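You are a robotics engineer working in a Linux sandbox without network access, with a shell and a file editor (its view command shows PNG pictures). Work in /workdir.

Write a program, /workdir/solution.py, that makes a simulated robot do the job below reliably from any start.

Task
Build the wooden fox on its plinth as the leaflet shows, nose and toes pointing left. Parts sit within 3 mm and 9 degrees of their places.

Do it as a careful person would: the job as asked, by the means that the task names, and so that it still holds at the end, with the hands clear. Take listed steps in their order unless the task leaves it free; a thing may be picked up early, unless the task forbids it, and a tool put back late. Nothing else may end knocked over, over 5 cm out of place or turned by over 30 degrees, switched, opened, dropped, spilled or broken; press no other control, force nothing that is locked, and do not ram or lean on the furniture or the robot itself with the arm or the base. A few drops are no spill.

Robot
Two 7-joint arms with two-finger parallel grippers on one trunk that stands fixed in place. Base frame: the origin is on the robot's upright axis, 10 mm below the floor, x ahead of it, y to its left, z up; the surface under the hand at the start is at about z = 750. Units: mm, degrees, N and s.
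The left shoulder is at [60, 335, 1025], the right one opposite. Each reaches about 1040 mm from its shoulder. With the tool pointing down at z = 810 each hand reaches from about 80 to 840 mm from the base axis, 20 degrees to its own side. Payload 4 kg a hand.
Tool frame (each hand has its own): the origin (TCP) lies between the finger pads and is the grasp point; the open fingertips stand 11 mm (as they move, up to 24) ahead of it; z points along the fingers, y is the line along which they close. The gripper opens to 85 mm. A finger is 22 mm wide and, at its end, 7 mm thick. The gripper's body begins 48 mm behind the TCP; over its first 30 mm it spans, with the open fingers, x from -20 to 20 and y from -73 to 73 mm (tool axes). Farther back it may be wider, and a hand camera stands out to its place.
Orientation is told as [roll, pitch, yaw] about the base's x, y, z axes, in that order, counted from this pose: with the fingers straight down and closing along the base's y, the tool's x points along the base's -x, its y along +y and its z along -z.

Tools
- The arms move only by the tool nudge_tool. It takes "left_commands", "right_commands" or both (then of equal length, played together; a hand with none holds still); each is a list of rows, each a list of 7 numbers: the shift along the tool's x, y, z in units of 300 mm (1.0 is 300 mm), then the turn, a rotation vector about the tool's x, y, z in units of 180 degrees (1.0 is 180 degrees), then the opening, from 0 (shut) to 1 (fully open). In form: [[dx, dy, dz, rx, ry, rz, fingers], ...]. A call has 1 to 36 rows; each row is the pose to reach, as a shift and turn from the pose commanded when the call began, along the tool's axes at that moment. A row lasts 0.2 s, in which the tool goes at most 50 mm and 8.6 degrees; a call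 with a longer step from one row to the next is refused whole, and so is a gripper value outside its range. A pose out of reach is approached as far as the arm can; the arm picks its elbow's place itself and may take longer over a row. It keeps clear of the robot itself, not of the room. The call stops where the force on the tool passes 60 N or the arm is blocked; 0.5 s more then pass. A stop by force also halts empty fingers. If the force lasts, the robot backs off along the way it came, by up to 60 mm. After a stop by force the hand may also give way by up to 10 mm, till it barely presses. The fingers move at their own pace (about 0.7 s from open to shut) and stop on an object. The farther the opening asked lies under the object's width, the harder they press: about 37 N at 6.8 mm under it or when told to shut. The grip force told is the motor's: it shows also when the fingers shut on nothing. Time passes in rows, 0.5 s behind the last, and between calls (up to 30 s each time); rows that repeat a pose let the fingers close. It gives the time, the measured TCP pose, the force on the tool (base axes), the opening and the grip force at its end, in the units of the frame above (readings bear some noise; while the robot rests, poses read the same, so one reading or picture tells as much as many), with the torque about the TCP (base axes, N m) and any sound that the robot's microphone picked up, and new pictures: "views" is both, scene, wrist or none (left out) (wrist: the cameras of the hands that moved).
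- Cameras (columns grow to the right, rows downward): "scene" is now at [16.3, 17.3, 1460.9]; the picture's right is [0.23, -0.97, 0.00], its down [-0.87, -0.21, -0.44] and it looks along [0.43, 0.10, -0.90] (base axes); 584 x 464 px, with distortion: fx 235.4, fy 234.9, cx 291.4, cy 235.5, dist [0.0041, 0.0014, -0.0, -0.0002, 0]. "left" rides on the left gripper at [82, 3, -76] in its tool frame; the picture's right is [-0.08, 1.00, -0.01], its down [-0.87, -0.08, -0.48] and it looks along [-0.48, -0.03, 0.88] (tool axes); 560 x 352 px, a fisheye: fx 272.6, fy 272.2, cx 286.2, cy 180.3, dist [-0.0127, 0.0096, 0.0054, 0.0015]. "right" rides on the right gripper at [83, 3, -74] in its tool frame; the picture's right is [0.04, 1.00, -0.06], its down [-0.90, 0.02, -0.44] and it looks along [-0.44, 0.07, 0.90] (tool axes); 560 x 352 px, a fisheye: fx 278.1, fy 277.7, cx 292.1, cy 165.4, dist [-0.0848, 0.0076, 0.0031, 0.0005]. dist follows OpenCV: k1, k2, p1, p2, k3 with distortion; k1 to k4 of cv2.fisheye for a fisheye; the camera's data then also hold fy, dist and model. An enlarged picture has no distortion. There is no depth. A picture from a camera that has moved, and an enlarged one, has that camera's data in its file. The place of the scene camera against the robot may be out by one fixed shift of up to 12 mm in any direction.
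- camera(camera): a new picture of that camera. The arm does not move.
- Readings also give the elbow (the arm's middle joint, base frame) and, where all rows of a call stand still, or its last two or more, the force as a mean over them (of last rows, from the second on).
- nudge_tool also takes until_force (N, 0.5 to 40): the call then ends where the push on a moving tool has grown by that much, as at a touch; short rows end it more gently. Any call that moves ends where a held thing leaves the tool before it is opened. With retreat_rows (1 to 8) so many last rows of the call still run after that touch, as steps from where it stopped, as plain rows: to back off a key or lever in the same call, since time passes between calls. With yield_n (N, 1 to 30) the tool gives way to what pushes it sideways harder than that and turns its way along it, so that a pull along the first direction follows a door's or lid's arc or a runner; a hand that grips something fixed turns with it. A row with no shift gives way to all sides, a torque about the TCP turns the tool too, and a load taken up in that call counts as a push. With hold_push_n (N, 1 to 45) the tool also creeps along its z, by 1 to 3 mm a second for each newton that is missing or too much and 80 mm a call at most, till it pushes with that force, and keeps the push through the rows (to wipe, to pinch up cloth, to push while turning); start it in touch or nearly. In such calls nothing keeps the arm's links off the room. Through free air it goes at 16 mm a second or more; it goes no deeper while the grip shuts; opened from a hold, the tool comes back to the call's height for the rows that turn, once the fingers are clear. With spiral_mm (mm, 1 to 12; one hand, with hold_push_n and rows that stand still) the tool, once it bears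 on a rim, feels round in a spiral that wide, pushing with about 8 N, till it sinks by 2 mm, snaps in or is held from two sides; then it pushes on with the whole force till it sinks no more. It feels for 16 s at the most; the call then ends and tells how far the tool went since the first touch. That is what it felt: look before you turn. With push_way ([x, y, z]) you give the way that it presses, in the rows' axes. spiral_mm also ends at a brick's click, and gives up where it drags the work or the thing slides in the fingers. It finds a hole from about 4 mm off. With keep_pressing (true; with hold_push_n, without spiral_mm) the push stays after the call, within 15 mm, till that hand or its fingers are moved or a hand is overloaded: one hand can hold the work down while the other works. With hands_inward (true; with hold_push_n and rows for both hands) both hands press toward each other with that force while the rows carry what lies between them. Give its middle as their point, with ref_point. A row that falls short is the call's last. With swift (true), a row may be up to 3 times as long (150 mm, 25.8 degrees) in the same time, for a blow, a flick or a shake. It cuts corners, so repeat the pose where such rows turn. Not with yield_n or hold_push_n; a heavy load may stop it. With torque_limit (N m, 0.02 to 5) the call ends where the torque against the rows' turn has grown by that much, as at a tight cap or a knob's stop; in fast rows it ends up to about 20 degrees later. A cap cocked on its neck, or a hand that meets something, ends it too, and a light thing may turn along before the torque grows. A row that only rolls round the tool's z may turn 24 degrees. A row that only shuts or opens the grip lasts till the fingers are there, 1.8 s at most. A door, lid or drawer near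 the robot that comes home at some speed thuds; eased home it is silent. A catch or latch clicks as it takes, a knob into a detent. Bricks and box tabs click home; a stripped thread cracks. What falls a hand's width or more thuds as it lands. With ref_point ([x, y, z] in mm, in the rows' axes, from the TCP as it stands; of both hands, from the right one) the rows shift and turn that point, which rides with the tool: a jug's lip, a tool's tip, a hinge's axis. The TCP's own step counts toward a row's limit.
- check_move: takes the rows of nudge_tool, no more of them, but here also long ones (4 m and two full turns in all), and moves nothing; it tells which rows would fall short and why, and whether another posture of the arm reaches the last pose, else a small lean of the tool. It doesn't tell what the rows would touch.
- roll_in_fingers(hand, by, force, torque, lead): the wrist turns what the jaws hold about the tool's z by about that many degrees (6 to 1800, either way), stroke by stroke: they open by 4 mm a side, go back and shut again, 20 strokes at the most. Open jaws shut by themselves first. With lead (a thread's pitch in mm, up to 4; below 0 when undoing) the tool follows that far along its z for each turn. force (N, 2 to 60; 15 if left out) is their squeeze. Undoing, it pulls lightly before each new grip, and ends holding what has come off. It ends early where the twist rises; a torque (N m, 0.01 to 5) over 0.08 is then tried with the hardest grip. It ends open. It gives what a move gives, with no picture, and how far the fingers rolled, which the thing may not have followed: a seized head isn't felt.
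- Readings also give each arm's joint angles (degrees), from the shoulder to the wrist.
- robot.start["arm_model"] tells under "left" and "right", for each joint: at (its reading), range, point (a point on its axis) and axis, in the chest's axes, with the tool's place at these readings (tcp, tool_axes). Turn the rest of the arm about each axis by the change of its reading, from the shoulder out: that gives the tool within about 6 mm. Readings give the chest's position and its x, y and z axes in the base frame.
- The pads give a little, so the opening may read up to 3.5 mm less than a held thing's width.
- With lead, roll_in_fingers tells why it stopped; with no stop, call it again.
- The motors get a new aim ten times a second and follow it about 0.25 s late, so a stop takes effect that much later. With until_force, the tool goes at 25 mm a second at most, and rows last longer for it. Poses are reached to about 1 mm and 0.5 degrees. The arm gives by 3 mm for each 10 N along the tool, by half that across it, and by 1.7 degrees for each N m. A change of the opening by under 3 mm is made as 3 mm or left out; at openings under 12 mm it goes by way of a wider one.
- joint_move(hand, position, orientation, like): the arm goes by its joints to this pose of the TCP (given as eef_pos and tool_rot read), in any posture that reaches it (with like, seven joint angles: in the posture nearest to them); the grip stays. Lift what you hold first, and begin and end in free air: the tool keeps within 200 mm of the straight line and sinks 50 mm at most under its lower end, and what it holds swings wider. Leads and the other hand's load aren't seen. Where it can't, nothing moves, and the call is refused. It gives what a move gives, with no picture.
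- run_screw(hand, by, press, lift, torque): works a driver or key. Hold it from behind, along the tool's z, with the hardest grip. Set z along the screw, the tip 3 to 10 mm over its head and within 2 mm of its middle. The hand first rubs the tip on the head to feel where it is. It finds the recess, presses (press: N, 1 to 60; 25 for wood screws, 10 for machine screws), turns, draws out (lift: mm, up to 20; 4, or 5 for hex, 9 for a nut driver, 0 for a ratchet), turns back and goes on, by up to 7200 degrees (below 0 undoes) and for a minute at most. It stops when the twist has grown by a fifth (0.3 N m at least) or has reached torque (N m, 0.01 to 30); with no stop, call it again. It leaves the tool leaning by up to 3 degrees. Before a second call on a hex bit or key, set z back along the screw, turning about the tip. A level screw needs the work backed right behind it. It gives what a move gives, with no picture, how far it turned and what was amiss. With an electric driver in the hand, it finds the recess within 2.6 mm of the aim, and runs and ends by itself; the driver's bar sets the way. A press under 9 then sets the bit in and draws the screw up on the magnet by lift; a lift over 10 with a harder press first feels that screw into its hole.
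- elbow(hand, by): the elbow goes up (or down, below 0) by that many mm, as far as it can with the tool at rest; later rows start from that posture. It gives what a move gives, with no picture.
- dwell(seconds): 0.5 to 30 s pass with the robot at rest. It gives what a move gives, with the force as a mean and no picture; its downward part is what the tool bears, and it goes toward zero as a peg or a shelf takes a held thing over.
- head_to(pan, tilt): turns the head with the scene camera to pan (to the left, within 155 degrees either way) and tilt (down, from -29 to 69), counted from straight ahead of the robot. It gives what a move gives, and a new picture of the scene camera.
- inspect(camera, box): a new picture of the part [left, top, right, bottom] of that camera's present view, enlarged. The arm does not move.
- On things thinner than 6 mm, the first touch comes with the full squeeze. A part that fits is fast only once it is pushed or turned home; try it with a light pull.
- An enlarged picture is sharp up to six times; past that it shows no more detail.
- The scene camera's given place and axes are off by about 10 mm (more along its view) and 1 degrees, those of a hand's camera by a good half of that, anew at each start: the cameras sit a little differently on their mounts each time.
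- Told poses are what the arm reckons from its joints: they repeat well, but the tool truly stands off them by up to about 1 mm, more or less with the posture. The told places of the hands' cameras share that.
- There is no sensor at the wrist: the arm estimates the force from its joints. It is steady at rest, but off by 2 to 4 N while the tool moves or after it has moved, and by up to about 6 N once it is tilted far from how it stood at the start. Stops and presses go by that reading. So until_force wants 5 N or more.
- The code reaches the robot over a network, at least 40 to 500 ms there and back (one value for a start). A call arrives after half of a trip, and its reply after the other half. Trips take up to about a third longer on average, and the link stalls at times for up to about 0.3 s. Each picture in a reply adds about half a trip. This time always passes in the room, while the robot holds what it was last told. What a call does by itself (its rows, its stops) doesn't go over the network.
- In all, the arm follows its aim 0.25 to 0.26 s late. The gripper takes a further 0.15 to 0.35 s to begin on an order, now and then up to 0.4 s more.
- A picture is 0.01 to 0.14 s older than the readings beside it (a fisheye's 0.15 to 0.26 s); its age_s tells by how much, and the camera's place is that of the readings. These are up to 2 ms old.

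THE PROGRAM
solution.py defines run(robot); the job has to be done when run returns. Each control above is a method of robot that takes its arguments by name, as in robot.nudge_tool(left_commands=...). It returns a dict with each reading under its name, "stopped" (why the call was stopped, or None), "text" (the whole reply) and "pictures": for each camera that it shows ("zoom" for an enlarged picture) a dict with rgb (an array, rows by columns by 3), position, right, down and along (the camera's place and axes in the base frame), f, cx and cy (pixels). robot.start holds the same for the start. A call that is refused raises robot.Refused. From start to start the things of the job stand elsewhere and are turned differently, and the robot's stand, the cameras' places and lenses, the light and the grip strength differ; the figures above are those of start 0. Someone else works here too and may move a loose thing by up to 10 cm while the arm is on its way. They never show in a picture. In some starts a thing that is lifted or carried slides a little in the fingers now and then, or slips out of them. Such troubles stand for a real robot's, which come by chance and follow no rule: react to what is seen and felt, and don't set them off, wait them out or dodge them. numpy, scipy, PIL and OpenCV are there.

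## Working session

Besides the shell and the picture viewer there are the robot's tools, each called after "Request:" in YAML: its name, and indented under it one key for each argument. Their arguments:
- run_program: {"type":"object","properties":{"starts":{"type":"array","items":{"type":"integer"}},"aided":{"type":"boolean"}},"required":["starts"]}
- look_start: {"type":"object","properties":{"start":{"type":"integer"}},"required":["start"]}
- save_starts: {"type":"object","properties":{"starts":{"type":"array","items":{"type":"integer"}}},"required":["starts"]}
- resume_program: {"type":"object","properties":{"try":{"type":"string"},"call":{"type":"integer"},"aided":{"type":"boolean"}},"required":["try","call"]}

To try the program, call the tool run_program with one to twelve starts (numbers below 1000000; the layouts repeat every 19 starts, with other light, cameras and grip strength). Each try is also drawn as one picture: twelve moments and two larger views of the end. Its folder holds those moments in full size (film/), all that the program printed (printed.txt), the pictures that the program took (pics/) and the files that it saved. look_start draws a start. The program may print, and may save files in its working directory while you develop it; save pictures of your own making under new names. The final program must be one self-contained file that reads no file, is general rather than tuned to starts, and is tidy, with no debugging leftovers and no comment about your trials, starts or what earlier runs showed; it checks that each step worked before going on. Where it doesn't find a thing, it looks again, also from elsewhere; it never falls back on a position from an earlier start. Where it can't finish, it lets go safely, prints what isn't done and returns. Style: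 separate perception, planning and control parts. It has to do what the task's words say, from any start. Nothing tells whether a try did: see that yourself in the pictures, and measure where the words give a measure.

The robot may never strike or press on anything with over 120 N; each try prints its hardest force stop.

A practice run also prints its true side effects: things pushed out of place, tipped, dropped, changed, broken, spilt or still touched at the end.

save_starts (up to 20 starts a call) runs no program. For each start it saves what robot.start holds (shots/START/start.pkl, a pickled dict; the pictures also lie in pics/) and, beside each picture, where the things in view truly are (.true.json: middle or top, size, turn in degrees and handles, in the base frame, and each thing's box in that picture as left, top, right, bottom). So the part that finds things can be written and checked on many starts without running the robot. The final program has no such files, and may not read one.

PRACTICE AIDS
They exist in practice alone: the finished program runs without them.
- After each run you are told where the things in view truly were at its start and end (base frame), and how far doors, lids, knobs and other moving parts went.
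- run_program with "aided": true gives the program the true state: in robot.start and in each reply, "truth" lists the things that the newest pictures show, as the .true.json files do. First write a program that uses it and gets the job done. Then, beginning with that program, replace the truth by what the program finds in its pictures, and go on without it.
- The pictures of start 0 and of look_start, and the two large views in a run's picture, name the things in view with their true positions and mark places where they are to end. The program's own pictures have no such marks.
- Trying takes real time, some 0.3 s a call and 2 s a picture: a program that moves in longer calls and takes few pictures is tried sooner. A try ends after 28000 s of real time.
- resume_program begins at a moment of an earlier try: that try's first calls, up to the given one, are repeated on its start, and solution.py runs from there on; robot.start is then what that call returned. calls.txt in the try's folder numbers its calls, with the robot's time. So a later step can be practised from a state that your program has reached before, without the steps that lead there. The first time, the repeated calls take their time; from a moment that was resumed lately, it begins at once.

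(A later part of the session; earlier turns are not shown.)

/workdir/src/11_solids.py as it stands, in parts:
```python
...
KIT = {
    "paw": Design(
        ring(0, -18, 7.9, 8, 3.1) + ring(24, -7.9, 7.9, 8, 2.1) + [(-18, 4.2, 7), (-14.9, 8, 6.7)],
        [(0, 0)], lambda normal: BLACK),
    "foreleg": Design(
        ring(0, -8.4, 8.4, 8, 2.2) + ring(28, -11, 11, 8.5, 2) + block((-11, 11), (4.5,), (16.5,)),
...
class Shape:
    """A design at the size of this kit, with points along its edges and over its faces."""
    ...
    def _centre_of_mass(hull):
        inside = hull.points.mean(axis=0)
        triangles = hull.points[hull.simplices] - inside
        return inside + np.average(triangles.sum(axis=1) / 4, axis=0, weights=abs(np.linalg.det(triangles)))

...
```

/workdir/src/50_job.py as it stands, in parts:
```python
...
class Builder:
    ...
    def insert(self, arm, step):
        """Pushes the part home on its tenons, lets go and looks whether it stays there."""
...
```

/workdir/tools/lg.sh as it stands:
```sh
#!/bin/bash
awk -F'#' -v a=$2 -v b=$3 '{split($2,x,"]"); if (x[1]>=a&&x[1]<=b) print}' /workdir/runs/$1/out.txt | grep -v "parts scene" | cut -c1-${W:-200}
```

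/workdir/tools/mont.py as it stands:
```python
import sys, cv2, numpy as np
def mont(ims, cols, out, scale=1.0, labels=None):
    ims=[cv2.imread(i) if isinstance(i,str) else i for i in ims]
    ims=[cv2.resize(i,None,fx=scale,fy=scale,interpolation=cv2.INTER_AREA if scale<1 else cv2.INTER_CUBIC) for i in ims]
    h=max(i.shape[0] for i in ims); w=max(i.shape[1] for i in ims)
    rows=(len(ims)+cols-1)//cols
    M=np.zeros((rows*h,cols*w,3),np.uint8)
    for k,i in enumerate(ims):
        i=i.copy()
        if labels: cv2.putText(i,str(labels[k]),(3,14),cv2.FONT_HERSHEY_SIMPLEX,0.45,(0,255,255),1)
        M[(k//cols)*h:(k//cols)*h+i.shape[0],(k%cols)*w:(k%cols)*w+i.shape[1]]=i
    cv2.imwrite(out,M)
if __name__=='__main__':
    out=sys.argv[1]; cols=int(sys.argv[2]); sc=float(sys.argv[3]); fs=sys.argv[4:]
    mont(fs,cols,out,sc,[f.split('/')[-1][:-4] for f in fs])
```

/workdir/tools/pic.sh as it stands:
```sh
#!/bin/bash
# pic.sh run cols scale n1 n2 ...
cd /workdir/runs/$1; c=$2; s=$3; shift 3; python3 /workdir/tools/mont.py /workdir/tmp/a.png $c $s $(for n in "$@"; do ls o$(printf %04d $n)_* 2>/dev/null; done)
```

Request:
run_program:
  starts: [0,7,11,2,3,4]

```text
start 0: the program ran to its end; ended at 1747 s after 847 calls; force stops 0; side effects: none; picture: runs/016_start0/film.png
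truly, at the start (base frame, mm): black paw middle [346.0, -57.0, 773.0], turned 174.0 degrees; black paw middle [355.0, 143.0, 773.0], turned 83.0 degrees; black paw middle [468.0, -150.0, 773.0], turned -28.0 degrees; black paw middle [322.0, -102.0, 773.0], turned 135.0 degrees; foreleg block middle [385.0, 366.0, 775.0], turned 68.0 degrees; foreleg block middle [334.0, 295.0, 775.0], turned -75.0 degrees; thigh block middle [566.0, -254.0, 775.0], turned -23.0 degrees; thigh block middle [320.0, 36.0, 775.0], turned 94.0 degrees; chest block middle [507.0, 398.0, 773.0], turned -150.0 degrees; haunch block middle [627.0, 67.0, 773.0], turned -56.0 degrees; back block middle [597.0, 313.0, 767.0], turned -125.0 degrees; neck block middle [542.0, -209.0, 773.0], turned -120.0 degrees; fox head middle [427.0, -297.0, 775.0], turned 155.0 degrees; fox ear middle [512.0, 276.0, 773.0], turned 79.0 degrees; fox ear middle [469.0, -348.0, 773.0], turned 110.0 degrees; tail block middle [411.0, 104.0, 780.0], turned -78.0 degrees
truly, at the end (base frame, mm): black paw middle [498.0, 49.0, 791.0], turned -91.0 degrees; black paw middle [531.0, 49.0, 791.0], turned -91.0 degrees; black paw middle [497.0, -25.0, 791.0], turned -91.0 degrees; black paw middle [530.0, -25.0, 791.0], turned -91.0 degrees; foreleg block middle [498.0, 44.0, 815.0], turned 89.0 degrees; foreleg block middle [531.0, 44.0, 815.0], turned 89.0 degrees; thigh block middle [497.0, -27.0, 815.0], turned -91.0 degrees; thigh block middle [530.0, -28.0, 815.0], turned -91.0 degrees; chest block middle [515.0, 38.0, 839.0], turned -91.0 degrees; haunch block middle [514.0, -25.0, 839.0], turned -91.0 degrees; back block middle [515.0, 5.0, 855.0], turned -91.0 degrees; neck block middle [542.0, -209.0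, 773.0], turned -120.0 degrees; fox head middle [427.0, -297.0, 775.0], turned 155.0 degrees; fox ear middle [512.0, 276.0, 773.0], turned 79.0 degrees; fox ear middle [469.0, -348.0, 773.0], turned 110.0 degrees; tail block middle [411.0, 104.0, 780.0], turned -78.0 degrees
built 10 t 1746.5 wall 1499

start 7: the program ran to its end; ended at 1503 s after 854 calls; force stops 0; side effects: none; picture: runs/016_start7/film.png
truly, at the start (base frame, mm): black paw middle [378.0, -26.0, 769.0], turned 70.0 degrees; black paw middle [364.0, 192.0, 769.0], turned 7.0 degrees; black paw middle [479.0, -144.0, 769.0], turned 153.0 degrees; black paw middle [333.0, -102.0, 769.0], turned -91.0 degrees; foreleg block middle [475.0, 355.0, 771.0], turned 72.0 degrees; foreleg block middle [341.0, -160.0, 771.0], turned 52.0 degrees; thigh block middle [505.0, -366.0, 771.0], turned -110.0 degrees; thigh block middle [418.0, -132.0, 771.0], turned -121.0 degrees; chest block middle [632.0, -14.0, 769.0], turned -24.0 degrees; haunch block middle [515.0, 244.0, 769.0], turned 11.0 degrees; back block middle [646.0, 126.0, 763.0], turned 112.0 degrees; neck block middle [453.0, 116.0, 769.0], turned -57.0 degrees; fox head middle [653.0, -299.0, 771.0], turned -129.0 degrees; fox ear middle [304.0, 72.0, 753.0], turned -45.0 degrees; fox ear middle [419.0, -292.0, 769.0], turned 38.0 degrees; tail block middle [565.0, -217.0, 777.0], turned -114.0 degrees
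truly, at the end (base frame, mm): black paw middle [551.0, -53.0, 788.0], turned -90.0 degrees; black paw middle [517.0, -53.0, 788.0], turned -90.0 degrees; black paw middle [517.0, 23.0, 788.0], turned -90.0 degrees; black paw middle [551.0, 23.0, 788.0], turned -90.0 degrees; foreleg block middle [517.0, 18.0, 813.0], turned 88.0 degrees; foreleg block middle [551.0, 19.0, 813.0], turned 90.0 degrees; thigh block middle [517.0, -56.0, 813.0], turned -91.0 degrees; thigh block middle [551.0, -56.0, 813.0], turned -91.0 degrees; chest block middle [533.0, -11.0, 808.0], turned -89.0 degrees; haunch block middle [534.0, -53.0, 837.0], turned -91.0 degrees; back block middle [646.0, 127.0, 763.0], turned 111.0 degrees; neck block middle [453.0, 116.0, 769.0], turned -57.0 degrees; fox head middle [653.0, -299.0, 771.0], turned -129.0 degrees; fox ear middle [304.0, 72.0, 753.0], turned -45.0 degrees; fox ear middle [419.0, -292.0, 769.0], turned 38.0 degrees; tail block middle [565.0, -217.0, 777.0], turned -114.0 degrees
built 9 t 1503.0 wall 1353

start 11: the program ran to its end; ended at 1715 s after 878 calls; force stops 0; side effects: none; picture: runs/016_start11/film.png
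truly, at the start (base frame, mm): black paw middle [314.0, -90.0, 764.0], turned -86.0 degrees; black paw middle [292.0, 483.0, 746.0], turned 180.0 degrees; black paw middle [246.0, -170.0, 764.0], turned 8.0 degrees; black paw middle [266.0, -242.0, 764.0], turned 126.0 degrees; foreleg block middle [300.0, 427.0, 766.0], turned -120.0 degrees; foreleg block middle [309.0, 495.0, 757.0], turned 2.0 degrees; thigh block middle [510.0, -233.0, 766.0], turned 112.0 degrees; thigh block middle [284.0, 125.0, 766.0], turned 15.0 degrees; chest block middle [362.0, 319.0, 764.0], turned 51.0 degrees; haunch block middle [306.0, -168.0, 764.0], turned 75.0 degrees; back block middle [498.0, 311.0, 757.0], turned -41.0 degrees; neck block middle [234.0, 335.0, 764.0], turned 135.0 degrees; fox head middle [537.0, 190.0, 766.0], turned -6.0 degrees; fox ear middle [189.0, 168.0, 744.0], turned 95.0 degrees; fox ear middle [446.0, -246.0, 764.0], turned 153.0 degrees; tail block middle [455.0, -111.0, 772.0], turned 32.0 degrees
truly, at the end (base frame, mm): black paw middle [454.0, 133.0, 784.0], turned -90.0 degrees; black paw middle [417.0, 50.0, 784.0], turned -90.0 degrees; black paw middle [417.0, 133.0, 784.0], turned -90.0 degrees; black paw middle [454.0, 50.0, 784.0], turned -90.0 degrees; foreleg block middle [455.0, 128.0, 811.0], turned -90.0 degrees; foreleg block middle [417.0, 128.0, 811.0], turned -90.0 degrees; thigh block middle [417.0, 48.0, 811.0], turned -90.0 degrees; thigh block middle [454.0, 48.0, 811.0], turned -90.0 degrees; chest block middle [436.0, 121.0, 838.0], turned -90.0 degrees; haunch block middle [436.0, 51.0, 838.0], turned -90.0 degrees; back block middle [436.0, 84.0, 856.0], turned 90.0 degrees; neck block middle [234.0, 335.0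, 764.0], turned 135.0 degrees; fox head middle [537.0, 190.0, 766.0], turned -6.0 degrees; fox ear middle [189.0, 168.0, 744.0], turned 95.0 degrees; fox ear middle [446.0, -246.0, 764.0], turned 153.0 degrees; tail block middle [455.0, -111.0, 772.0], turned 32.0 degrees
built 10 t 1714.6 wall 1375

start 2: the program ran to its end; ended at 1440 s after 769 calls; force stops 0; side effects: none; picture: runs/016_start2/film.png
truly, at the start (base frame, mm): black paw middle [483.0, 142.0, 757.0], turned -128.0 degrees; black paw middle [362.0, 391.0, 757.0], turned 3.0 degrees; black paw middle [329.0, -50.0, 757.0], turned -169.0 degrees; black paw middle [464.0, -222.0, 757.0], turned -35.0 degrees; foreleg block middle [390.0, 168.0, 759.0], turned -36.0 degrees; foreleg block middle [512.0, -135.0, 759.0], turned 83.0 degrees; thigh block middle [514.0, -225.0, 759.0], turned -1.0 degrees; thigh block middle [468.0, -128.0, 759.0], turned -50.0 degrees; chest block middle [350.0, 87.0, 757.0], turned 75.0 degrees; haunch block middle [566.0, 376.0, 757.0], turned -107.0 degrees; back block middle [536.0, 233.0, 750.0], turned 55.0 degrees; neck block middle [311.0, 363.0, 757.0], turned 1.0 degrees; fox head middle [635.0, -302.0, 759.0], turned -125.0 degrees; fox ear middle [408.0, 312.0, 757.0], turned 154.0 degrees; fox ear middle [438.0, -266.0, 757.0], turned -164.0 degrees; tail block middle [560.0, -188.0, 766.0], turned -37.0 degrees
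truly, at the end (base frame, mm): black paw middle [500.0, 67.0, 778.0], turned -85.0 degrees; black paw middle [538.0, 70.0, 778.0], turned -85.0 degrees; black paw middle [545.0, -15.0, 778.0], turned -85.0 degrees; black paw middle [507.0, -18.0, 778.0], turned -85.0 degrees; foreleg block middle [539.0, 64.0, 806.0], turned 95.0 degrees; foreleg block middle [501.0, 61.0, 806.0], turned -85.0 degrees; thigh block middle [507.0, -21.0, 806.0], turned -85.0 degrees; thigh block middle [546.0, -17.0, 806.0], turned -85.0 degrees; chest block middle [520.0, 56.0, 833.0], turned -85.0 degrees; haunch block middle [526.0, -16.0, 833.0], turned -86.0 degrees; back block middle [523.0, 18.0, 852.0], turned -85.0 degrees; neck block middle [311.0, 363.0, 757.0], turned 1.0 degrees; fox head middle [635.0, -302.0, 759.0], turned -125.0 degrees; fox ear middle [408.0, 312.0, 757.0], turned 154.0 degrees; fox ear middle [438.0, -266.0, 757.0], turned -164.0 degrees; tail block middle [560.0, -188.0, 766.0], turned -37.0 degrees
built 10 t 1440.0 wall 1187

start 3: the program ran to its end; ended at 814 s after 417 calls; force stops 0; side effects: none; picture: runs/016_start3/film.png
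truly, at the start (base frame, mm): black paw middle [462.0, 354.0, 765.0], turned -37.0 degrees; black paw middle [339.0, 95.0, 765.0], turned 47.0 degrees; black paw middle [420.0, 159.0, 765.0], turned -71.0 degrees; black paw middle [531.0, -114.0, 765.0], turned -29.0 degrees; foreleg block middle [399.0, 266.0, 767.0], turned 132.0 degrees; foreleg block middle [343.0, 145.0, 767.0], turned 40.0 degrees; thigh block middle [527.0, -326.0, 767.0], turned -111.0 degrees; thigh block middle [377.0, -121.0, 767.0], turned 169.0 degrees; chest block middle [418.0, -374.0, 765.0], turned -43.0 degrees; haunch block middle [326.0, 323.0, 765.0], turned -57.0 degrees; back block middle [668.0, 51.0, 758.0], turned 129.0 degrees; neck block middle [352.0, 239.0, 765.0], turned -158.0 degrees; fox head middle [573.0, 413.0, 767.0], turned -118.0 degrees; fox ear middle [503.0, 143.0, 765.0], turned 32.0 degrees; fox ear middle [600.0, -317.0, 765.0], turned -102.0 degrees; tail block middle [567.0, -189.0, 773.0], turned -112.0 degrees
truly, at the end (base frame, mm): black paw middle [568.0, 58.0, 785.0], turned -85.0 degrees; black paw middle [538.0, -26.0, 785.0], turned -85.0 degrees; black paw middle [532.0, 55.0, 785.0], turned -85.0 degrees; black paw middle [575.0, -23.0, 785.0], turned -85.0 degrees; foreleg block middle [532.0, 51.0, 811.0], turned -85.0 degrees; foreleg block middle [569.0, 54.0, 811.0], turned 95.0 degrees; thigh block middle [575.0, -25.0, 811.0], turned -85.0 degrees; thigh block middle [539.0, -28.0, 811.0], turned -85.0 degrees; chest block middle [551.0, 45.0, 838.0], turned -85.0 degrees; haunch block middle [557.0, -23.0, 838.0], turned -85.0 degrees; back block middle [554.0, 9.0, 855.0], turned 94.0 degrees; neck block middle [550.0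, 64.0, 862.0], turned -85.0 degrees; fox head middle [549.0, 80.0, 888.0], turned -85.0 degrees; fox ear middle [537.0, 65.0, 915.0], turned -85.0 degrees; fox ear middle [563.0, 68.0, 915.0], turned 95.0 degrees; tail block middle [559.0, -45.0, 870.0], turned -85.0 degrees
built 17 t 813.9 wall 836

start 4: the program ran to its end; ended at 1284 s after 787 calls; force stops 0; side effects: none; picture: runs/016_start4/film.png
truly, at the start (base frame, mm): black paw middle [425.0, 350.0, 756.0], turned 150.0 degrees; black paw middle [403.0, 424.0, 756.0], turned -104.0 degrees; black paw middle [431.0, -54.0, 756.0], turned 138.0 degrees; black paw middle [388.0, -28.0, 756.0], turned -166.0 degrees; foreleg block middle [483.0, 421.0, 758.0], turned 49.0 degrees; foreleg block middle [428.0, 302.0, 758.0], turned -107.0 degrees; thigh block middle [565.0, -269.0, 758.0], turned 32.0 degrees; thigh block middle [431.0, -231.0, 758.0], turned -105.0 degrees; chest block middle [377.0, 190.0, 755.0], turned -87.0 degrees; haunch block middle [576.0, -341.0, 756.0], turned 138.0 degrees; back block middle [647.0, 218.0, 750.0], turned -66.0 degrees; neck block middle [496.0, 359.0, 756.0], turned -137.0 degrees; fox head middle [645.0, 376.0, 758.0], turned -130.0 degrees; fox ear middle [428.0, 76.0, 756.0], turned 112.0 degrees; fox ear middle [501.0, -331.0, 756.0], turned 108.0 degrees; tail block middle [583.0, -165.0, 764.0], turned -123.0 degrees
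truly, at the end (base frame, mm): black paw middle [564.0, -13.0, 776.0], turned -94.0 degrees; black paw middle [599.0, -15.0, 776.0], turned -94.0 degrees; black paw middle [605.0, 65.0, 776.0], turned -94.0 degrees; black paw middle [569.0, 68.0, 776.0], turned -94.0 degrees; foreleg block middle [569.0, 63.0, 802.0], turned -94.0 degrees; foreleg block middle [605.0, 60.0, 802.0], turned 86.0 degrees; thigh block middle [600.0, -17.0, 802.0], turned -94.0 degrees; thigh block middle [563.0, -15.0, 802.0], turned -94.0 degrees; chest block middle [587.0, 55.0, 828.0], turned -93.0 degrees; haunch block middle [582.0, -13.0, 828.0], turned -94.0 degrees; back block middle [585.0, 19.0, 846.0], turned 86.0 degrees; neck block middle [496.0, 359.0, 756.0], turned -137.0 degrees; fox head middle [645.0, 376.0, 758.0], turned -130.0 degrees; fox ear middle [428.0, 76.0, 756.0], turned 112.0 degrees; fox ear middle [501.0, -331.0, 756.0], turned 108.0 degrees; tail block middle [583.0, -165.0, 764.0], turned -123.0 degrees
built 10 t 1284.0 wall 1163
```

```bash
cd /workdir; for d in runs/016*; do echo "== $d $(grep ' cal ' $d/out.txt | tail -1 | grep -o 's0.00 [0-9.]* res [0-9.]*') rocks $(grep -c ROCK $d/out.txt)"; grep TROUBLE $d/out.txt | sed -E 's/^\[[0-9]+ [0-9]+ (#[0-9]+)\] TROUBLE/\1/' | awk '{n=$1; $1=""; if(!($0 in c)) o[++k]=$0; if(c[$0]++<3) f[$0]=f[$0]" "n} END{for(i=1;i<=k;i++) print c[o[i]], o[i], f[o[i]]}'; done
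```

```text
== runs/016_start0 s0.00 0.9266 res 0.59 rocks 6
1  the chest is not seen in the fingers  #226
1  the back is not seen in its place  #284
9  no back is to be seen  #348 #410 #472
== runs/016_start11 s0.00 1.038 res 0.6 rocks 0
3  the paw has moved  #191 #195 #199
1  the plinth is not where it was  #367
1  the back is not seen in its place  #389
8  no back is to be seen  #454 #516 #571
1  the right arm did not get through: stopped in row 14 (right hand): the arm was blocked (upper arm on something outside); the commanded pose is now the measured one  #528
5  the right arm did not get through: stopped in row 4 (right hand): the arm was blocked (upper arm on something outside); the commanded pose is now the measured one  #529 #533 #563
2  the right arm did not get through: stopped in row 5 (right hand): the arm was blocked (upper arm on something outside); the commanded pose is now the measured one  #530 #769
3  the right arm did not get through: stopped in row 5 (right hand): the arm was blocked; the commanded pose is now the measured one  #531 #532 #564
1  the right arm did not get through: stopped in row 10 (right hand): the arm was blocked; the commanded pose is now the measured one  #562
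1  the right arm did not get through: stopped in row 10 (right hand): the arm was blocked (upper arm on something outside); the commanded pose is now the measured one  #646
3  the right arm did not get through: stopped in row 6 (right hand): the arm was blocked (upper arm on something outside); the commanded pose is now the measured one  #647 #648 #770
1  the right arm did not get through: stopped in row 6 (right hand): the arm was blocked; the commanded pose is now the measured one  #685
1  the right arm did not get through: stopped in row 11 (right hand): the arm was blocked (upper arm on something outside); the commanded pose is now the measured one  #767
== runs/016_start2 s0.00 1.0607 res 0.59 rocks 0
1  the plinth is not where it was  #245
1  the back is not seen in its place  #267
8  no back is to be seen  #331 #393 #455
== runs/016_start3 s0.00 1.0182 res 0.6 rocks 0
1  the right arm did not get through: stopped in row 12 (right hand): the held thing left the tool; the commanded pose is now the measured one  #202
1  the right arm did not get through: stopped in row 5 (right hand): the held thing left the tool; the commanded pose is now the measured one  #223
== runs/016_start4 s0.00 1.008 res 0.53 rocks 1
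1  the chest is not seen in its place  #229
1  the back has moved  #269
1  the back is not seen in its place  #286
8  no back is to be seen  #350 #412 #474
1  the right arm did not get through: stopped in row 20 (right hand): the arm was blocked (upper arm on something outside); the commanded pose is now the measured one  #424
1  the right arm did not get through: stopped in row 5 (right hand): the arm was blocked (upper arm on something outside); the commanded pose is now the measured one  #425
== runs/016_start7 s0.00 0.9539 res 0.54 rocks 1
1  the left arm did not get through: stopped in row 7 (left hand): the held thing left the tool; the commanded pose is now the measured one  #152
1  the chest under it is not in its place  #283
9  no chest is to be seen  #353 #415 #478
1  the right arm did not get through: stopped in row 21 (right hand): the arm was blocked (upper arm on something outside); the commanded pose is now the measured one  #490
1  the right arm did not get through: stopped in row 4 (right hand): the arm was blocked (upper arm on something outside); the commanded pose is now the measured one  #491
```

```bash
cd /workdir && python3 tools/mont.py tmp/a.png 3 0.62 runs/016_start0/o0284* runs/016_start2/o0267* runs/016_start4/o0286* runs/016_start4/o0229* runs/016_start0/o0226* runs/016_start11/o0191*; tools/lg.sh 016_start2 228 267 | cut -c1-170
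```

```text
[400 399 #229]  parts left back@[535.1 232.7 740.6] yaw 55.1 tilt 0.0 m0.86 p0.98 s1.00
[400 399 #229]  plan ('left', 'back@[535.1 232.7 740.6] yaw 55.1 tilt 0.0 m0.86 p0.98 s1.00', ([ 0., 0., 21., 0., 0., 0.]), (48.6), 63, None)
[404 402 #231]  locate back@[535.4 232.7 741. ] yaw 55.2 tilt 0.1 m0.93 p0.99 s1.00 miss [ 0.17 -0.22 0.34 0. 0. 0.02]
[407 403 #232]  feel [-0.23 -0. -0.16] F [1.1, 2.1, 2.7] q [ -9 51 -33 97 37 44 83]
[409 406 #233]  fingers 43.6 48.4 20.9 F [1.1, 1.5, 5.5]
[415 413 #235]  locate None miss None
[419 418 #238] plinth scene plinth@[520. 63. 738.6] yaw -85.3 tilt 0.4 m0.45 p0.69 s1.00
[419 419 #239] plinth scene plinth@[503.7 61.8 735.3] yaw -85.6 tilt 5.6 m0.38 p0.78 s1.00
[425 425 #241]  locate None miss None
[430 430 #244] plinth scene plinth@[519.9 63.1 738.8] yaw -85.3 tilt 0.3 m0.45 p0.69 s1.00
[430 431 #245] plinth scene plinth@[519.9 63. 738.4] yaw -85.4 tilt 0.6 m0.42 p0.69 s1.00
[430 431 #245] TROUBLE the plinth is not where it was
[430 431 #245] STEP back (42, 0)
[437 437 #247]  locate back@[535. 232.3 764.3] yaw 55.5 tilt 0.1 m0.82 p0.99 s1.00 miss [-0.37 -0.13 -1.52 -0.02 -0.06 0.03]
[440 440 #248]  feel [0.51 0.57 2.38] F [0.8, 2.0, 5.1] q [-12 52 -38 97 42 46 79]
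[442 442 #249]  fingers 61.6 61.6 0.0 F [0.3, 2.5, 0.9]
[443 443 #250]  plan ('left', 'back@[535.9 233.3 741.8] yaw 55.0 tilt 0.1 m0.00 p0.00 s0.00', ([ 0., 0., 21., 0., 0., 0.]), (48.6), 63, None)
[446 446 #252]  parts left back@[536.3 233.6 740.5] yaw 55.0 tilt 0.1 m0.87 p0.99 s1.00
[446 446 #252]  plan ('left', 'back@[536.3 233.6 740.5] yaw 55.0 tilt 0.1 m0.87 p0.99 s1.00', ([ 0., 0., 21., 0., 0., 0.]), (48.6), 63, None)
[450 448 #254]  locate back@[536.4 233.7 740.8] yaw 55.1 tilt 0.1 m0.92 p0.99 s1.00 miss [ 0.14 -0.01 0.22 0. 0.01 0.05]
[452 450 #255]  feel [-0.1 0.14 -0.08] F [0.4, 2.2, 1.7] q [-12 52 -37 97 42 45 79]
[454 452 #256]  fingers 43.6 48.4 20.9 F [-1.6, 2.1, 5.0]
[460 459 #258]  locate plinth@[518.9 61.2 740.4] yaw -85.1 tilt 0.0 m0.72 p1.00 s0.12 miss [-0. -0.4 -0.08 0. 0. 0.2 ]
[460 459 #258]  plinth slide [-0.2 -0. -0.1]
[460 461 #259]  locate chest@[519.5 63.7 816.5] yaw -85.5 tilt 0.3 m0.75 p0.99 s0.64 miss [-2.57 0.15 -0.15 0.01 0.07 -0.14]
[460 461 #259]  locate haunch@[526.3 -21.7 816.2] yaw -85.2 tilt 0.3 m0.78 p0.99 s0.45 miss [ 0.34 0.01 0.29 0. -0.17 -0.2 ]
[460 462 #260]  locate back@[527.8 -43.8 867.2] yaw -85.5 tilt 0.1 m0.83 p0.99 s1.00 miss [ 0.08 -0.13 0.05 -0.02 -0.1 0.01]
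[467 469 #263]  feel [0.22 0.14 1.11] F [0.4, 1.3, 3.5] q [ 58 49 47 79 -37 68 -102]
[467 470 #264]  locate back@[523.2 19.1 842.1] yaw -85.1 tilt 0.1 m0.67 p0.99 s1.00 miss [-0.04 0.08 0.25 -0.04 0.01 -0. ]
[469 474 #265]  fingers 55.4 55.2 0.1 F [0.4, 0.4, 1.2]
[471 476 #267]  locate None miss None
[471 476 #267] TROUBLE the back is not seen in its place
[471 476 #267] STEP back (42, 0)
[471 477 #267]  plan ('left', 'back@[523.2 19.1 842.1] yaw -85.1 tilt 0.1 m0.00 p0.00 s0.00', ([ 0., 0., 21., 0., 0., 0.]), (48.6), 63, None)
```

View /workdir/tmp/a.png

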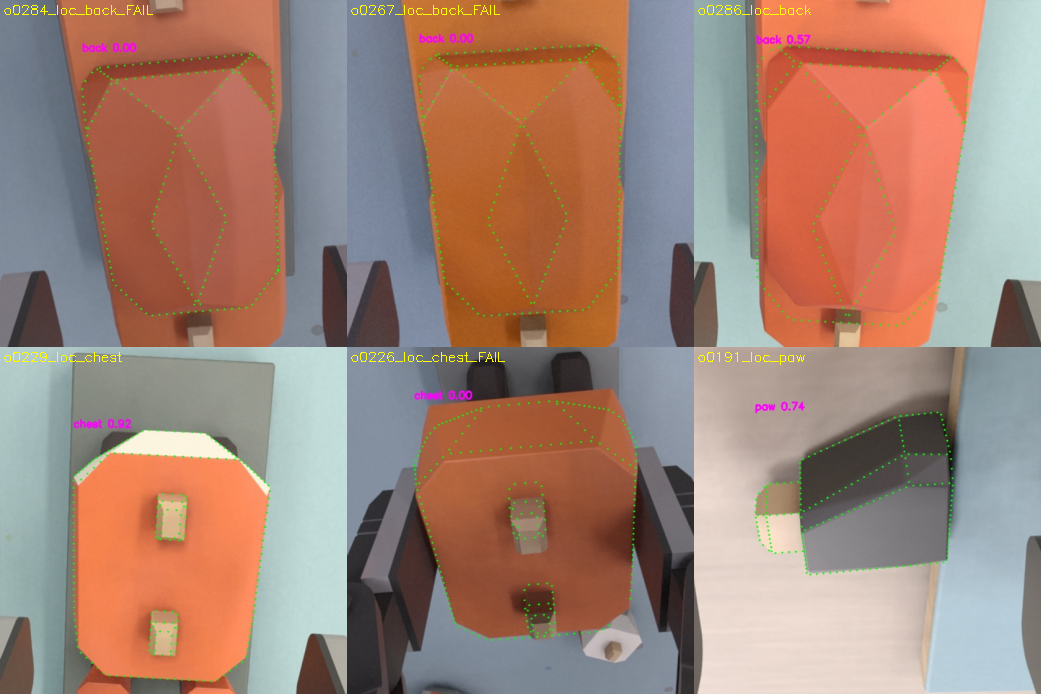

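```bash
cd /workdir && W=175; export W; tools/lg.sh 016_start4 221 236; echo; tools/lg.sh 016_start2 196 212 | grep -v fingers; echo; tools/lg.sh 016_start0 214 240| grep "chest"; echo; tools/lg.sh 016_start11 186 206 | cut -c1-260
```

```text
[353 358 #221]  locate foreleg@[605.1 59.6 783.9] yaw -93.8 tilt 0.2 m0.91 p0.97 s0.88 miss [-0.6 0.19 -0.31 -0.01 -0.1 0. ]
[353 358 #221]  locate foreleg@[569. 62.4 783.6] yaw -94.3 tilt 0.1 m0.92 p0.96 s0.88 miss [-0.78 -0.17 -0.15 0.04 -0.15 -0.08]
[353 359 #222]  locate chest@[582. -8.6 838.6] yaw -94.1 tilt 0.3 m0.85 p0.96 s1.00 miss [0.19 0.43 0.19 0.01 0.04 0. ]
[357 364 #225]  feel [ 0.43 -0. 1.31] F [1.6, -0.2, 2.5] q [ 56 66 54 54 -29 83 -103]
[357 364 #226]  locate chest@[587.1 60.7 812.3] yaw -94.1 tilt 0.0 m0.86 p0.97 s1.00 miss [ 0.08 -0.15 0.09 0.01 0.09 -0.01]
[359 367 #227]  fingers 61.0 61.2 0.0 F [0.2, 0.3, 1.5]
[360 368 #229]  locate chest@[586.5 52.9 812.9] yaw -94.1 tilt 11.6 m0.92 p0.97 s1.00 miss [ 7.88 0.03 0.55 -0.07 11.61 0.02]
[360 368 #229] TROUBLE the chest is not seen in its place
[360 368 #229] STEP chest (0, 0)
[360 368 #229]  plan ('left', 'chest@[587.1 60.7 812.3] yaw -94.1 tilt 0.0 m0.00 p0.00 s0.00', ([ 4., 0., 23., 0., 0., 0.]), (54.4), 68, None)
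[364 371 #231]  parts left chest@[586.6 52.9 812.9] yaw -94.1 tilt 11.5 m0.89 p0.97 s1.00
[364 372 #231]  plan ('left', 'chest@[586.6 52.9 812.9] yaw -94.1 tilt 11.5 m0.89 p0.97 s1.00', ([ 4., 0., 23., 0., 0., 0.]), (54.4), 68, None)
[367 374 #233]  locate chest@[586.6 52.8 813.1] yaw -94.1 tilt 11.4 m0.84 p0.95 s1.00 miss [ 0.04 -0.01 0.2 -0.02 -0.04 -0.01]
[370 375 #234]  feel [-0.07 0.15 -0.4 ] F [1.3, 0.1, 0.6] q [ 54 61 51 62 -33 76 -98]
[372 379 #235]  fingers 0 54.0 36.3 F [0.9, 0.5, 2.4]

[341 332 #196]  locate chest@[348.3 81.1 740.3] yaw 74.5 tilt 0.1 m0.86 p0.96 s1.00 miss [ 0.08 -0.15 0.07 -0. -0. -0.05]
[344 333 #197]  feel [-0.36 -0.29 0.63] F [-0.1, -2.5, 0.5] q [ 65 47 16 94 -18 41 -146]
[352 344 #200]  locate plinth@[518.7 63.6 740.5] yaw -85.3 tilt 0.0 m0.67 p0.99 s0.31 miss [-0.77 -0.04 0.01 -0.02 -0.02 -0.01]
[352 344 #200]  plinth slide [-0.1 0.8 0. ]
[352 345 #201]  locate foreleg@[538.5 64.7 786.6] yaw -85.1 tilt 0.4 m0.94 p0.99 s1.00 miss [-0.21 0.8 -0.04 -0.02 0.05 0.1 ]
[352 345 #201]  locate foreleg@[500.4 62. 787. ] yaw -84.6 tilt 0.3 m0.93 p0.98 s1.00 miss [ 0.5 0.22 0.36 -0.02 0.07 0.46]
[352 346 #202]  locate chest@[523.3 3. 842.2] yaw -85.1 tilt 0.3 m0.83 p0.94 s0.95 miss [ 0.28 -0.04 0.35 -0.04 -0.08 -0.04]
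[359 353 #205]  feel [0.27 0.11 1.47] F [0.2, -2.2, 1.6] q [ 19 60 -50 66 44 72 28]
[359 354 #206]  locate chest@[519.6 63.6 816.9] yaw -85.3 tilt 0.3 m0.82 p0.96 s0.95 miss [-0.03 -0.05 -0.15 -0.03 0.02 -0.02]
[362 358 #209]  locate chest@[519.4 63.6 816.7] yaw -85.6 tilt 0.2 m0.83 p0.98 s1.00 miss [ 0.03 -0.13 -0.22 -0.24 -0.1 -0.29]
[362 358 #209]  BUILT chest [ 0.08 0.72 -0.18 -0.11 0.21 -0.29]
[362 358 #209] STEP haunch (80, 0)
[362 359 #209]  plan ('left', 'haunch@[565.1 369. 738.7] yaw -107.2 tilt 0.3 m0.77 p0.97 s1.00', ([-4., 0., 22., 0., 0., 0.]), (57.3), 71, None)
[370 364 #212]  parts left haunch@[564. 369.8 740.1] yaw -107.2 tilt 0.3 m0.85 p0.98 s1.00
[370 364 #212]  plan ('left', 'haunch@[564. 369.8 740.1] yaw -107.2 tilt 0.3 m0.85 p0.98 s1.00', ([-4., 0., 22., 0., 0., 0.]), (57.3), 71, None)

[414 425 #216]  locate chest@[513.1 -10.3 850.5] yaw -91.1 tilt 1.1 m0.50 p0.78 s0.98 miss [-0.52 0.33 0.03 -0.07 1.14 0.02]
[433 463 #226] TROUBLE the chest is not seen in the fingers
[433 463 #226] STEP chest (0, 0)
[448 479 #231]  plan ('left', 'chest@[497.8 393.2 758.2] yaw 30.3 tilt 0.1 m0.00 p0.00 s0.00', ([ 4., 0., 23., 0., 0., 0.]), (50.0), 64, None)
[450 483 #233]  parts left chest@[510.7 400.8 757.8] yaw -149.4 tilt 0.6 m0.79 p0.97 s1.00
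[450 483 #233]  plan ('left', 'chest@[510.7 400.8 757.8] yaw -149.4 tilt 0.6 m0.79 p0.97 s1.00', ([ 4., 0., 23., 0., 0., 0.]), (50.0), 64, None)
[457 487 #235]  parts left chest@[510.3 401.1 758. ] yaw -149.4 tilt 0.1 m0.88 p0.94 s1.00
[457 487 #235]  plan ('left', 'chest@[510.3 401.1 758. ] yaw -149.4 tilt 0.1 m0.88 p0.94 s1.00', ([ 4., 0., 23., 0., 0., 0.]), (50.0), 64, None)
[460 489 #237]  locate chest@[510.3 401. 758. ] yaw -149.4 tilt 0.0 m0.86 p0.90 s1.00 miss [-0.01 0.09 0.06 -0.02 -0.03 0.02]

[368 321 #186]  fingers 36.8 36.8 0.2 F [0.6, 0.6, 1.8]
[370 322 #187] STEP paw (80, -18)
[370 322 #187]  plan ('left', 'paw@[278.9 477.7 748.8] yaw 105.0 tilt 71.5 m0.56 p0.96 s0.58', ([ 5., 14., 23., -29., 51., 53.]), (27.5), 36, ([267., -69., 747., 0., 0., -60.]
[374 325 #189]  parts left paw@[288.5 465.3 752.6] yaw -178.2 tilt 88.7 m0.60 p0.82 s1.00; foreleg@[299.9 426.6 746.8] yaw 59.6 tilt 0.1 m0.91 p0.94 s0.96
[374 326 #189]  plan ('left', 'paw@[288.5 465.3 752.6] yaw -178.2 tilt 88.7 m0.60 p0.82 s1.00', ([ -8., 17., 17., -88., -9., 9.]), (33.5), 47, ([434., 401., 755., 0., 127., 12
[379 328 #191]  locate paw@[286.9 466.2 745.9] yaw -178.0 tilt 88.4 m0.74 p0.75 s1.00 miss [ 1.19 -6.87 0.82 -0.28 0.25 -4.29]
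[379 328 #191] TROUBLE the paw has moved
[379 328 #191] STEP paw (80, -18)
[379 329 #191]  plan ('left', 'paw@[288.5 465.3 752.6] yaw -178.2 tilt 88.7 m0.60 p0.82 s1.00', ([ -8., 17., 17., -88., -9., 9.]), (33.5), 47, ([434., 401., 755., 0., 127., 12
[383 332 #193]  parts left paw@[288.7 465.5 752.9] yaw -178.0 tilt 88.2 m0.63 p0.85 s1.00; foreleg@[299.9 426.8 746.7] yaw -120.4 tilt 0.0 m0.92 p0.94 s0.95
[383 333 #193]  plan ('left', 'paw@[288.7 465.5 752.9] yaw -178.0 tilt 88.2 m0.63 p0.85 s1.00', ([ -8., 19., 17., -88., -8., 7.]), (33.5), 48, ([434., 401., 755., 0., 127., 12
[388 335 #195]  locate paw@[287.2 466.1 746.1] yaw -176.8 tilt 89.5 m0.82 p0.75 s1.00 miss [ 0.92 -6.97 0.46 1.3 1.33 -5.66]
[388 335 #195] TROUBLE the paw has moved
[388 335 #195] STEP paw (80, -18)
[388 335 #195]  plan ('left', 'paw@[288.7 465.5 752.9] yaw -178.0 tilt 88.2 m0.63 p0.85 s1.00', ([ -8., 19., 17., -88., -8., 7.]), (33.5), 48, ([434., 401., 755., 0., 127., 12
[391 338 #197]  parts left paw@[288.6 465.3 752. ] yaw -178.4 tilt 88.8 m0.61 p0.86 s1.00; foreleg@[300. 426.6 746.7] yaw -120.4 tilt 0.1 m0.92 p0.93 s0.95
[391 338 #197]  plan ('left', 'paw@[288.6 465.3 752. ] yaw -178.4 tilt 88.8 m0.61 p0.86 s1.00', ([ -8., 17., 17., -88., -9., 9.]), (33.4), 47, ([434., 401., 755., 0., 127., 12
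[396 341 #199]  locate paw@[287.5 466.2 746. ] yaw -178.1 tilt 88.3 m0.73 p0.75 s1.00 miss [ 0.72 -6.12 0.75 -0.47 0.37 -3.89]
[396 341 #199] TROUBLE the paw has moved
[396 341 #199] STEP paw (80, -18)
[396 341 #199]  plan ('left', 'paw@[288.6 465.3 752. ] yaw -178.4 tilt 88.8 m0.61 p0.86 s1.00', ([ -8., 17., 17., -88., -9., 9.]), (33.4), 47, ([434., 401., 755., 0., 127., 12
[400 344 #201]  parts left paw@[288.3 465.5 752. ] yaw -178.1 tilt 87.9 m0.63 p0.85 s1.00; foreleg@[299.8 426.8 746.8] yaw -120.4 tilt 0.1 m0.92 p0.94 s0.95
[400 344 #201]  plan ('left', 'paw@[288.3 465.5 752. ] yaw -178.1 tilt 87.9 m0.63 p0.85 s1.00', ([ -4., 17., 24., -43., 46., 78.]), (27.6), 42, ([439., 415., 747., 0., 0., 60.
[405 347 #203]  parts left paw@[287.4 465.9 746. ] yaw -176.6 tilt 90.0 m0.87 p0.97 s1.00; foreleg@[300. 426.7 746.8] yaw 60.1 tilt 0.1 m0.87 p0.97 s0.76
[405 348 #203]  plan ('left', 'paw@[287.4 465.9 746. ] yaw -176.6 tilt 90.0 m0.87 p0.97 s1.00', ([ -5., 18., 23., -47., 47., 81.]), (26.9), 41, ([511., 415., 747., 0., 0., 60.
[409 350 #205]  locate paw@[287.8 465.9 746.5] yaw -176.6 tilt 90.0 m0.88 p0.93 s1.00 miss [-0.39 0.54 0. -0.01 -0. -0.02]
[412 351 #206]  feel [-0.14 0.12 0.23] F [0.0, -0.4, 1.6] q [-27 49 40 120 -50 64 12]
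```

```bash
cd /workdir && W=175; export W; tools/lg.sh 016_start7 238 286 | grep -v "plan\|slide"
```

```text
[385 391 #239]  parts right chest@[627.4 -11.5 753.1] yaw -24.0 tilt 0.3 m0.76 p0.98 s1.00
[389 394 #241]  locate chest@[627.1 -11.4 753.7] yaw -23.9 tilt 0.2 m0.82 p0.97 s1.00 miss [-0.32 -0.02 0.61 -0. -0.04 0.03]
[392 396 #242]  feel [-0.03 -0.38 -0.77] F [3.4, 0.6, 0.4] q [ 41 64 33 55 -32 68 -36]
[394 398 #243]  fingers 0 51.1 20.6 F [2.5, 0.1, 0.2]
[397 403 #245]  locate plinth@[534.4 18.1 753.8] yaw -90.0 tilt 0.0 m0.94 p0.96 s0.43 miss [ 0.01 0.6 -0.09 0.01 0. 0.01]
[397 404 #246]  locate foreleg@[551.5 18.4 794.9] yaw -89.8 tilt 0.1 m0.96 p0.99 s1.00 miss [-0.76 0.34 -0.09 -0.07 -0.05 -0.02]
[397 404 #246]  locate foreleg@[517.6 17.5 795.1] yaw -90.1 tilt 0.1 m0.94 p0.98 s1.00 miss [-0.54 -0.02 -0.03 0. -0.06 -0.15]
[397 405 #247]  locate chest@[534.5 78.7 847.2] yaw -90.1 tilt 0.2 m0.78 p0.97 s1.00 miss [-0.11 0.52 -0.02 -0.02 -0.07 -0.01]
[402 411 #250]  feel [0.01 0.24 1.46] F [3.8, 2.1, 3.5] q [ 60 55 51 73 -42 71 -98]
[402 412 #251]  locate chest@[534.7 18.2 822.1] yaw -90.0 tilt 0.1 m0.78 p0.97 s1.00 miss [ 0.01 0.14 -0.09 -0.02 -0.01 -0.01]
[404 416 #252]  fingers 58.1 58.3 0.0 F [1.4, 1.4, 1.8]
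[406 417 #254]  locate chest@[534.3 16.2 822.3] yaw -90.1 tilt 4.7 m0.82 p0.98 s1.00 miss [ 2.04 -0.35 0.21 -0.11 4.62 -0.04]
[406 417 #254]  BUILT chest [ 1.86 -0.07 -0.24 -0.05 4.67 -0.09]
[406 417 #254] STEP haunch (80, 0)
[417 424 #257]  parts left haunch@[520.7 245.4 753. ] yaw 11.2 tilt 0.3 m0.81 p0.98 s1.00
[420 426 #259]  locate haunch@[520.8 245.7 753.4] yaw 11.2 tilt 0.3 m0.88 p0.97 s1.00 miss [ 0.14 0.23 0.4 -0. -0. -0. ]
[423 428 #260]  feel [-0.65 -0.41 -1.05] F [-0.3, -0.3, 0.9] q [-17 52 -46 101 48 48 117]
[424 430 #261]  fingers 0 51.1 21.1 F [0.3, -0.1, 1.3]
[431 439 #263]  locate plinth@[534.2 18.3 753.8] yaw -90.0 tilt 0.0 m0.93 p0.95 s0.41 miss [-0.21 -0.25 -0.05 0.01 -0.01 -0.03]
[431 440 #264]  locate thigh@[551.7 -57.4 795.4] yaw -89.5 tilt 0.2 m0.89 p0.98 s1.00 miss [-0.41 0.4 -0.07 -0.02 0.09 0.49]
[431 440 #264]  locate thigh@[517.4 -57.8 795.4] yaw -90.1 tilt 0.2 m0.92 p0.98 s1.00 miss [-0.19 -0.02 0.08 -0.01 0.1 -0.18]
[431 441 #265]  locate haunch@[ 535. -115. 846.9] yaw -90.1 tilt 0.2 m0.77 p0.97 s1.00 miss [-0.27 0.16 -0.11 0.08 -0.03 -0.01]
[436 450 #268]  feel [ 0.01 -0.05 0.49] F [-0.8, -2.3, 2.2] q [ 55 54 36 65 -30 69 -110]
[436 451 #269]  locate haunch@[534.6 -57.6 821.6] yaw -89.8 tilt 0.2 m0.86 p0.97 s0.80 miss [-0.15 0.12 0.06 0.06 -0.05 0.01]
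[438 455 #270]  fingers 58.1 58.3 0.1 F [-1.0, -0.2, 0.0]
[439 456 #272]  locate haunch@[534.5 -57.9 821.8] yaw -90.6 tilt 0.2 m0.88 p0.98 s0.82 miss [ 0.31 -0.12 0.2 0.15 0.02 -0.79]
[439 456 #272]  BUILT haunch [-0.09 0.32 -0.71 0.09 -0.22 -0.6 ]
[439 456 #272] STEP back (42, 0)
[443 460 #274]  parts left back@[646.1 126.5 753.4] yaw 111.6 tilt 0.0 m0.90 p0.99 s1.00
[448 464 #276]  parts left back@[646.1 126.6 753.3] yaw 111.6 tilt 0.0 m0.86 p0.99 s1.00
[451 466 #278]  locate back@[646. 126.5 753.3] yaw 111.6 tilt 0.0 m0.88 p1.00 s1.00 miss [-0.11 0.14 0.04 -0.02 0.01 0.01]
[454 468 #279]  feel [-0.44 -0.25 0.01] F [-0.8, -0.4, 0.4] q [ 4 63 -36 64 36 63 28]
[456 472 #280]  fingers 38.7 43.7 20.2 F [-2.2, 0.2, 3.7]
[461 478 #282]  locate plinth@[534.1 18.3 753.9] yaw -90.0 tilt 0.0 m0.97 p0.78 s0.31 miss [ 0. -0.06 0.07 0. 0.01 -0. ]
[461 479 #283]  locate None miss None
[461 479 #283]  locate haunch@[534.4 -58.3 821.9] yaw -90.7 tilt 0.5 m0.81 p0.99 s0.49 miss [ 0.32 -0.07 0.06 -0.01 -0.24 -0.08]
[461 479 #283] TROUBLE the chest under it is not in its place
[461 479 #283] STEP chest (0, 0)
[466 484 #285]  locate back@[646. 126.5 777.2] yaw 111.8 tilt 0.4 m0.84 p0.99 s1.00 miss [-0.47 -0.17 -0.92 0.01 -0.49 0.04]
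[468 486 #286]  feel [0.49 0. 2.29] F [-1.9, -1.4, 2.9] q [ 3 63 -36 64 36 63 29]
```

```bash
cd /workdir && tools/pic.sh 016_start7 3 0.6 251 254 263 269 272 282; python3 - <<'E'
import sys; sys.path.insert(0,'/workdir/tools')
from dev import *
for n in KIT:
    s=Shape(n,KIT[n]); hs=[ConvexHull(x.corners) for x in s.solids]; v=np.array([h.volume for h in hs]); c=np.array([Shape._centre_of_mass(h) for h in hs])
    print(n,v.sum().round(),(v@c/v.sum()).round(2))
E
```

```text
paw 8729.0 [-3.24  0.   12.02]
foreleg 9590.0 [-0.    0.   15.74]
thigh 12050.0 [-1.95 -0.   15.96]
chest 79049.0 [ 8.63 -0.   12.27]
haunch 71935.0 [-7.36 -0.   12.37]
back 42585.0 [0.   0.   7.49]
neck 25688.0 [-2.29  0.   12.27]
head 50580.0 [-6.62 -0.   14.07]
ear 4674.0 [0.   0.   9.55]
tail 33213.0 [ 6.07  0.   21.52]
tip 14681.0 [ 2.67 -0.   10.71]
```

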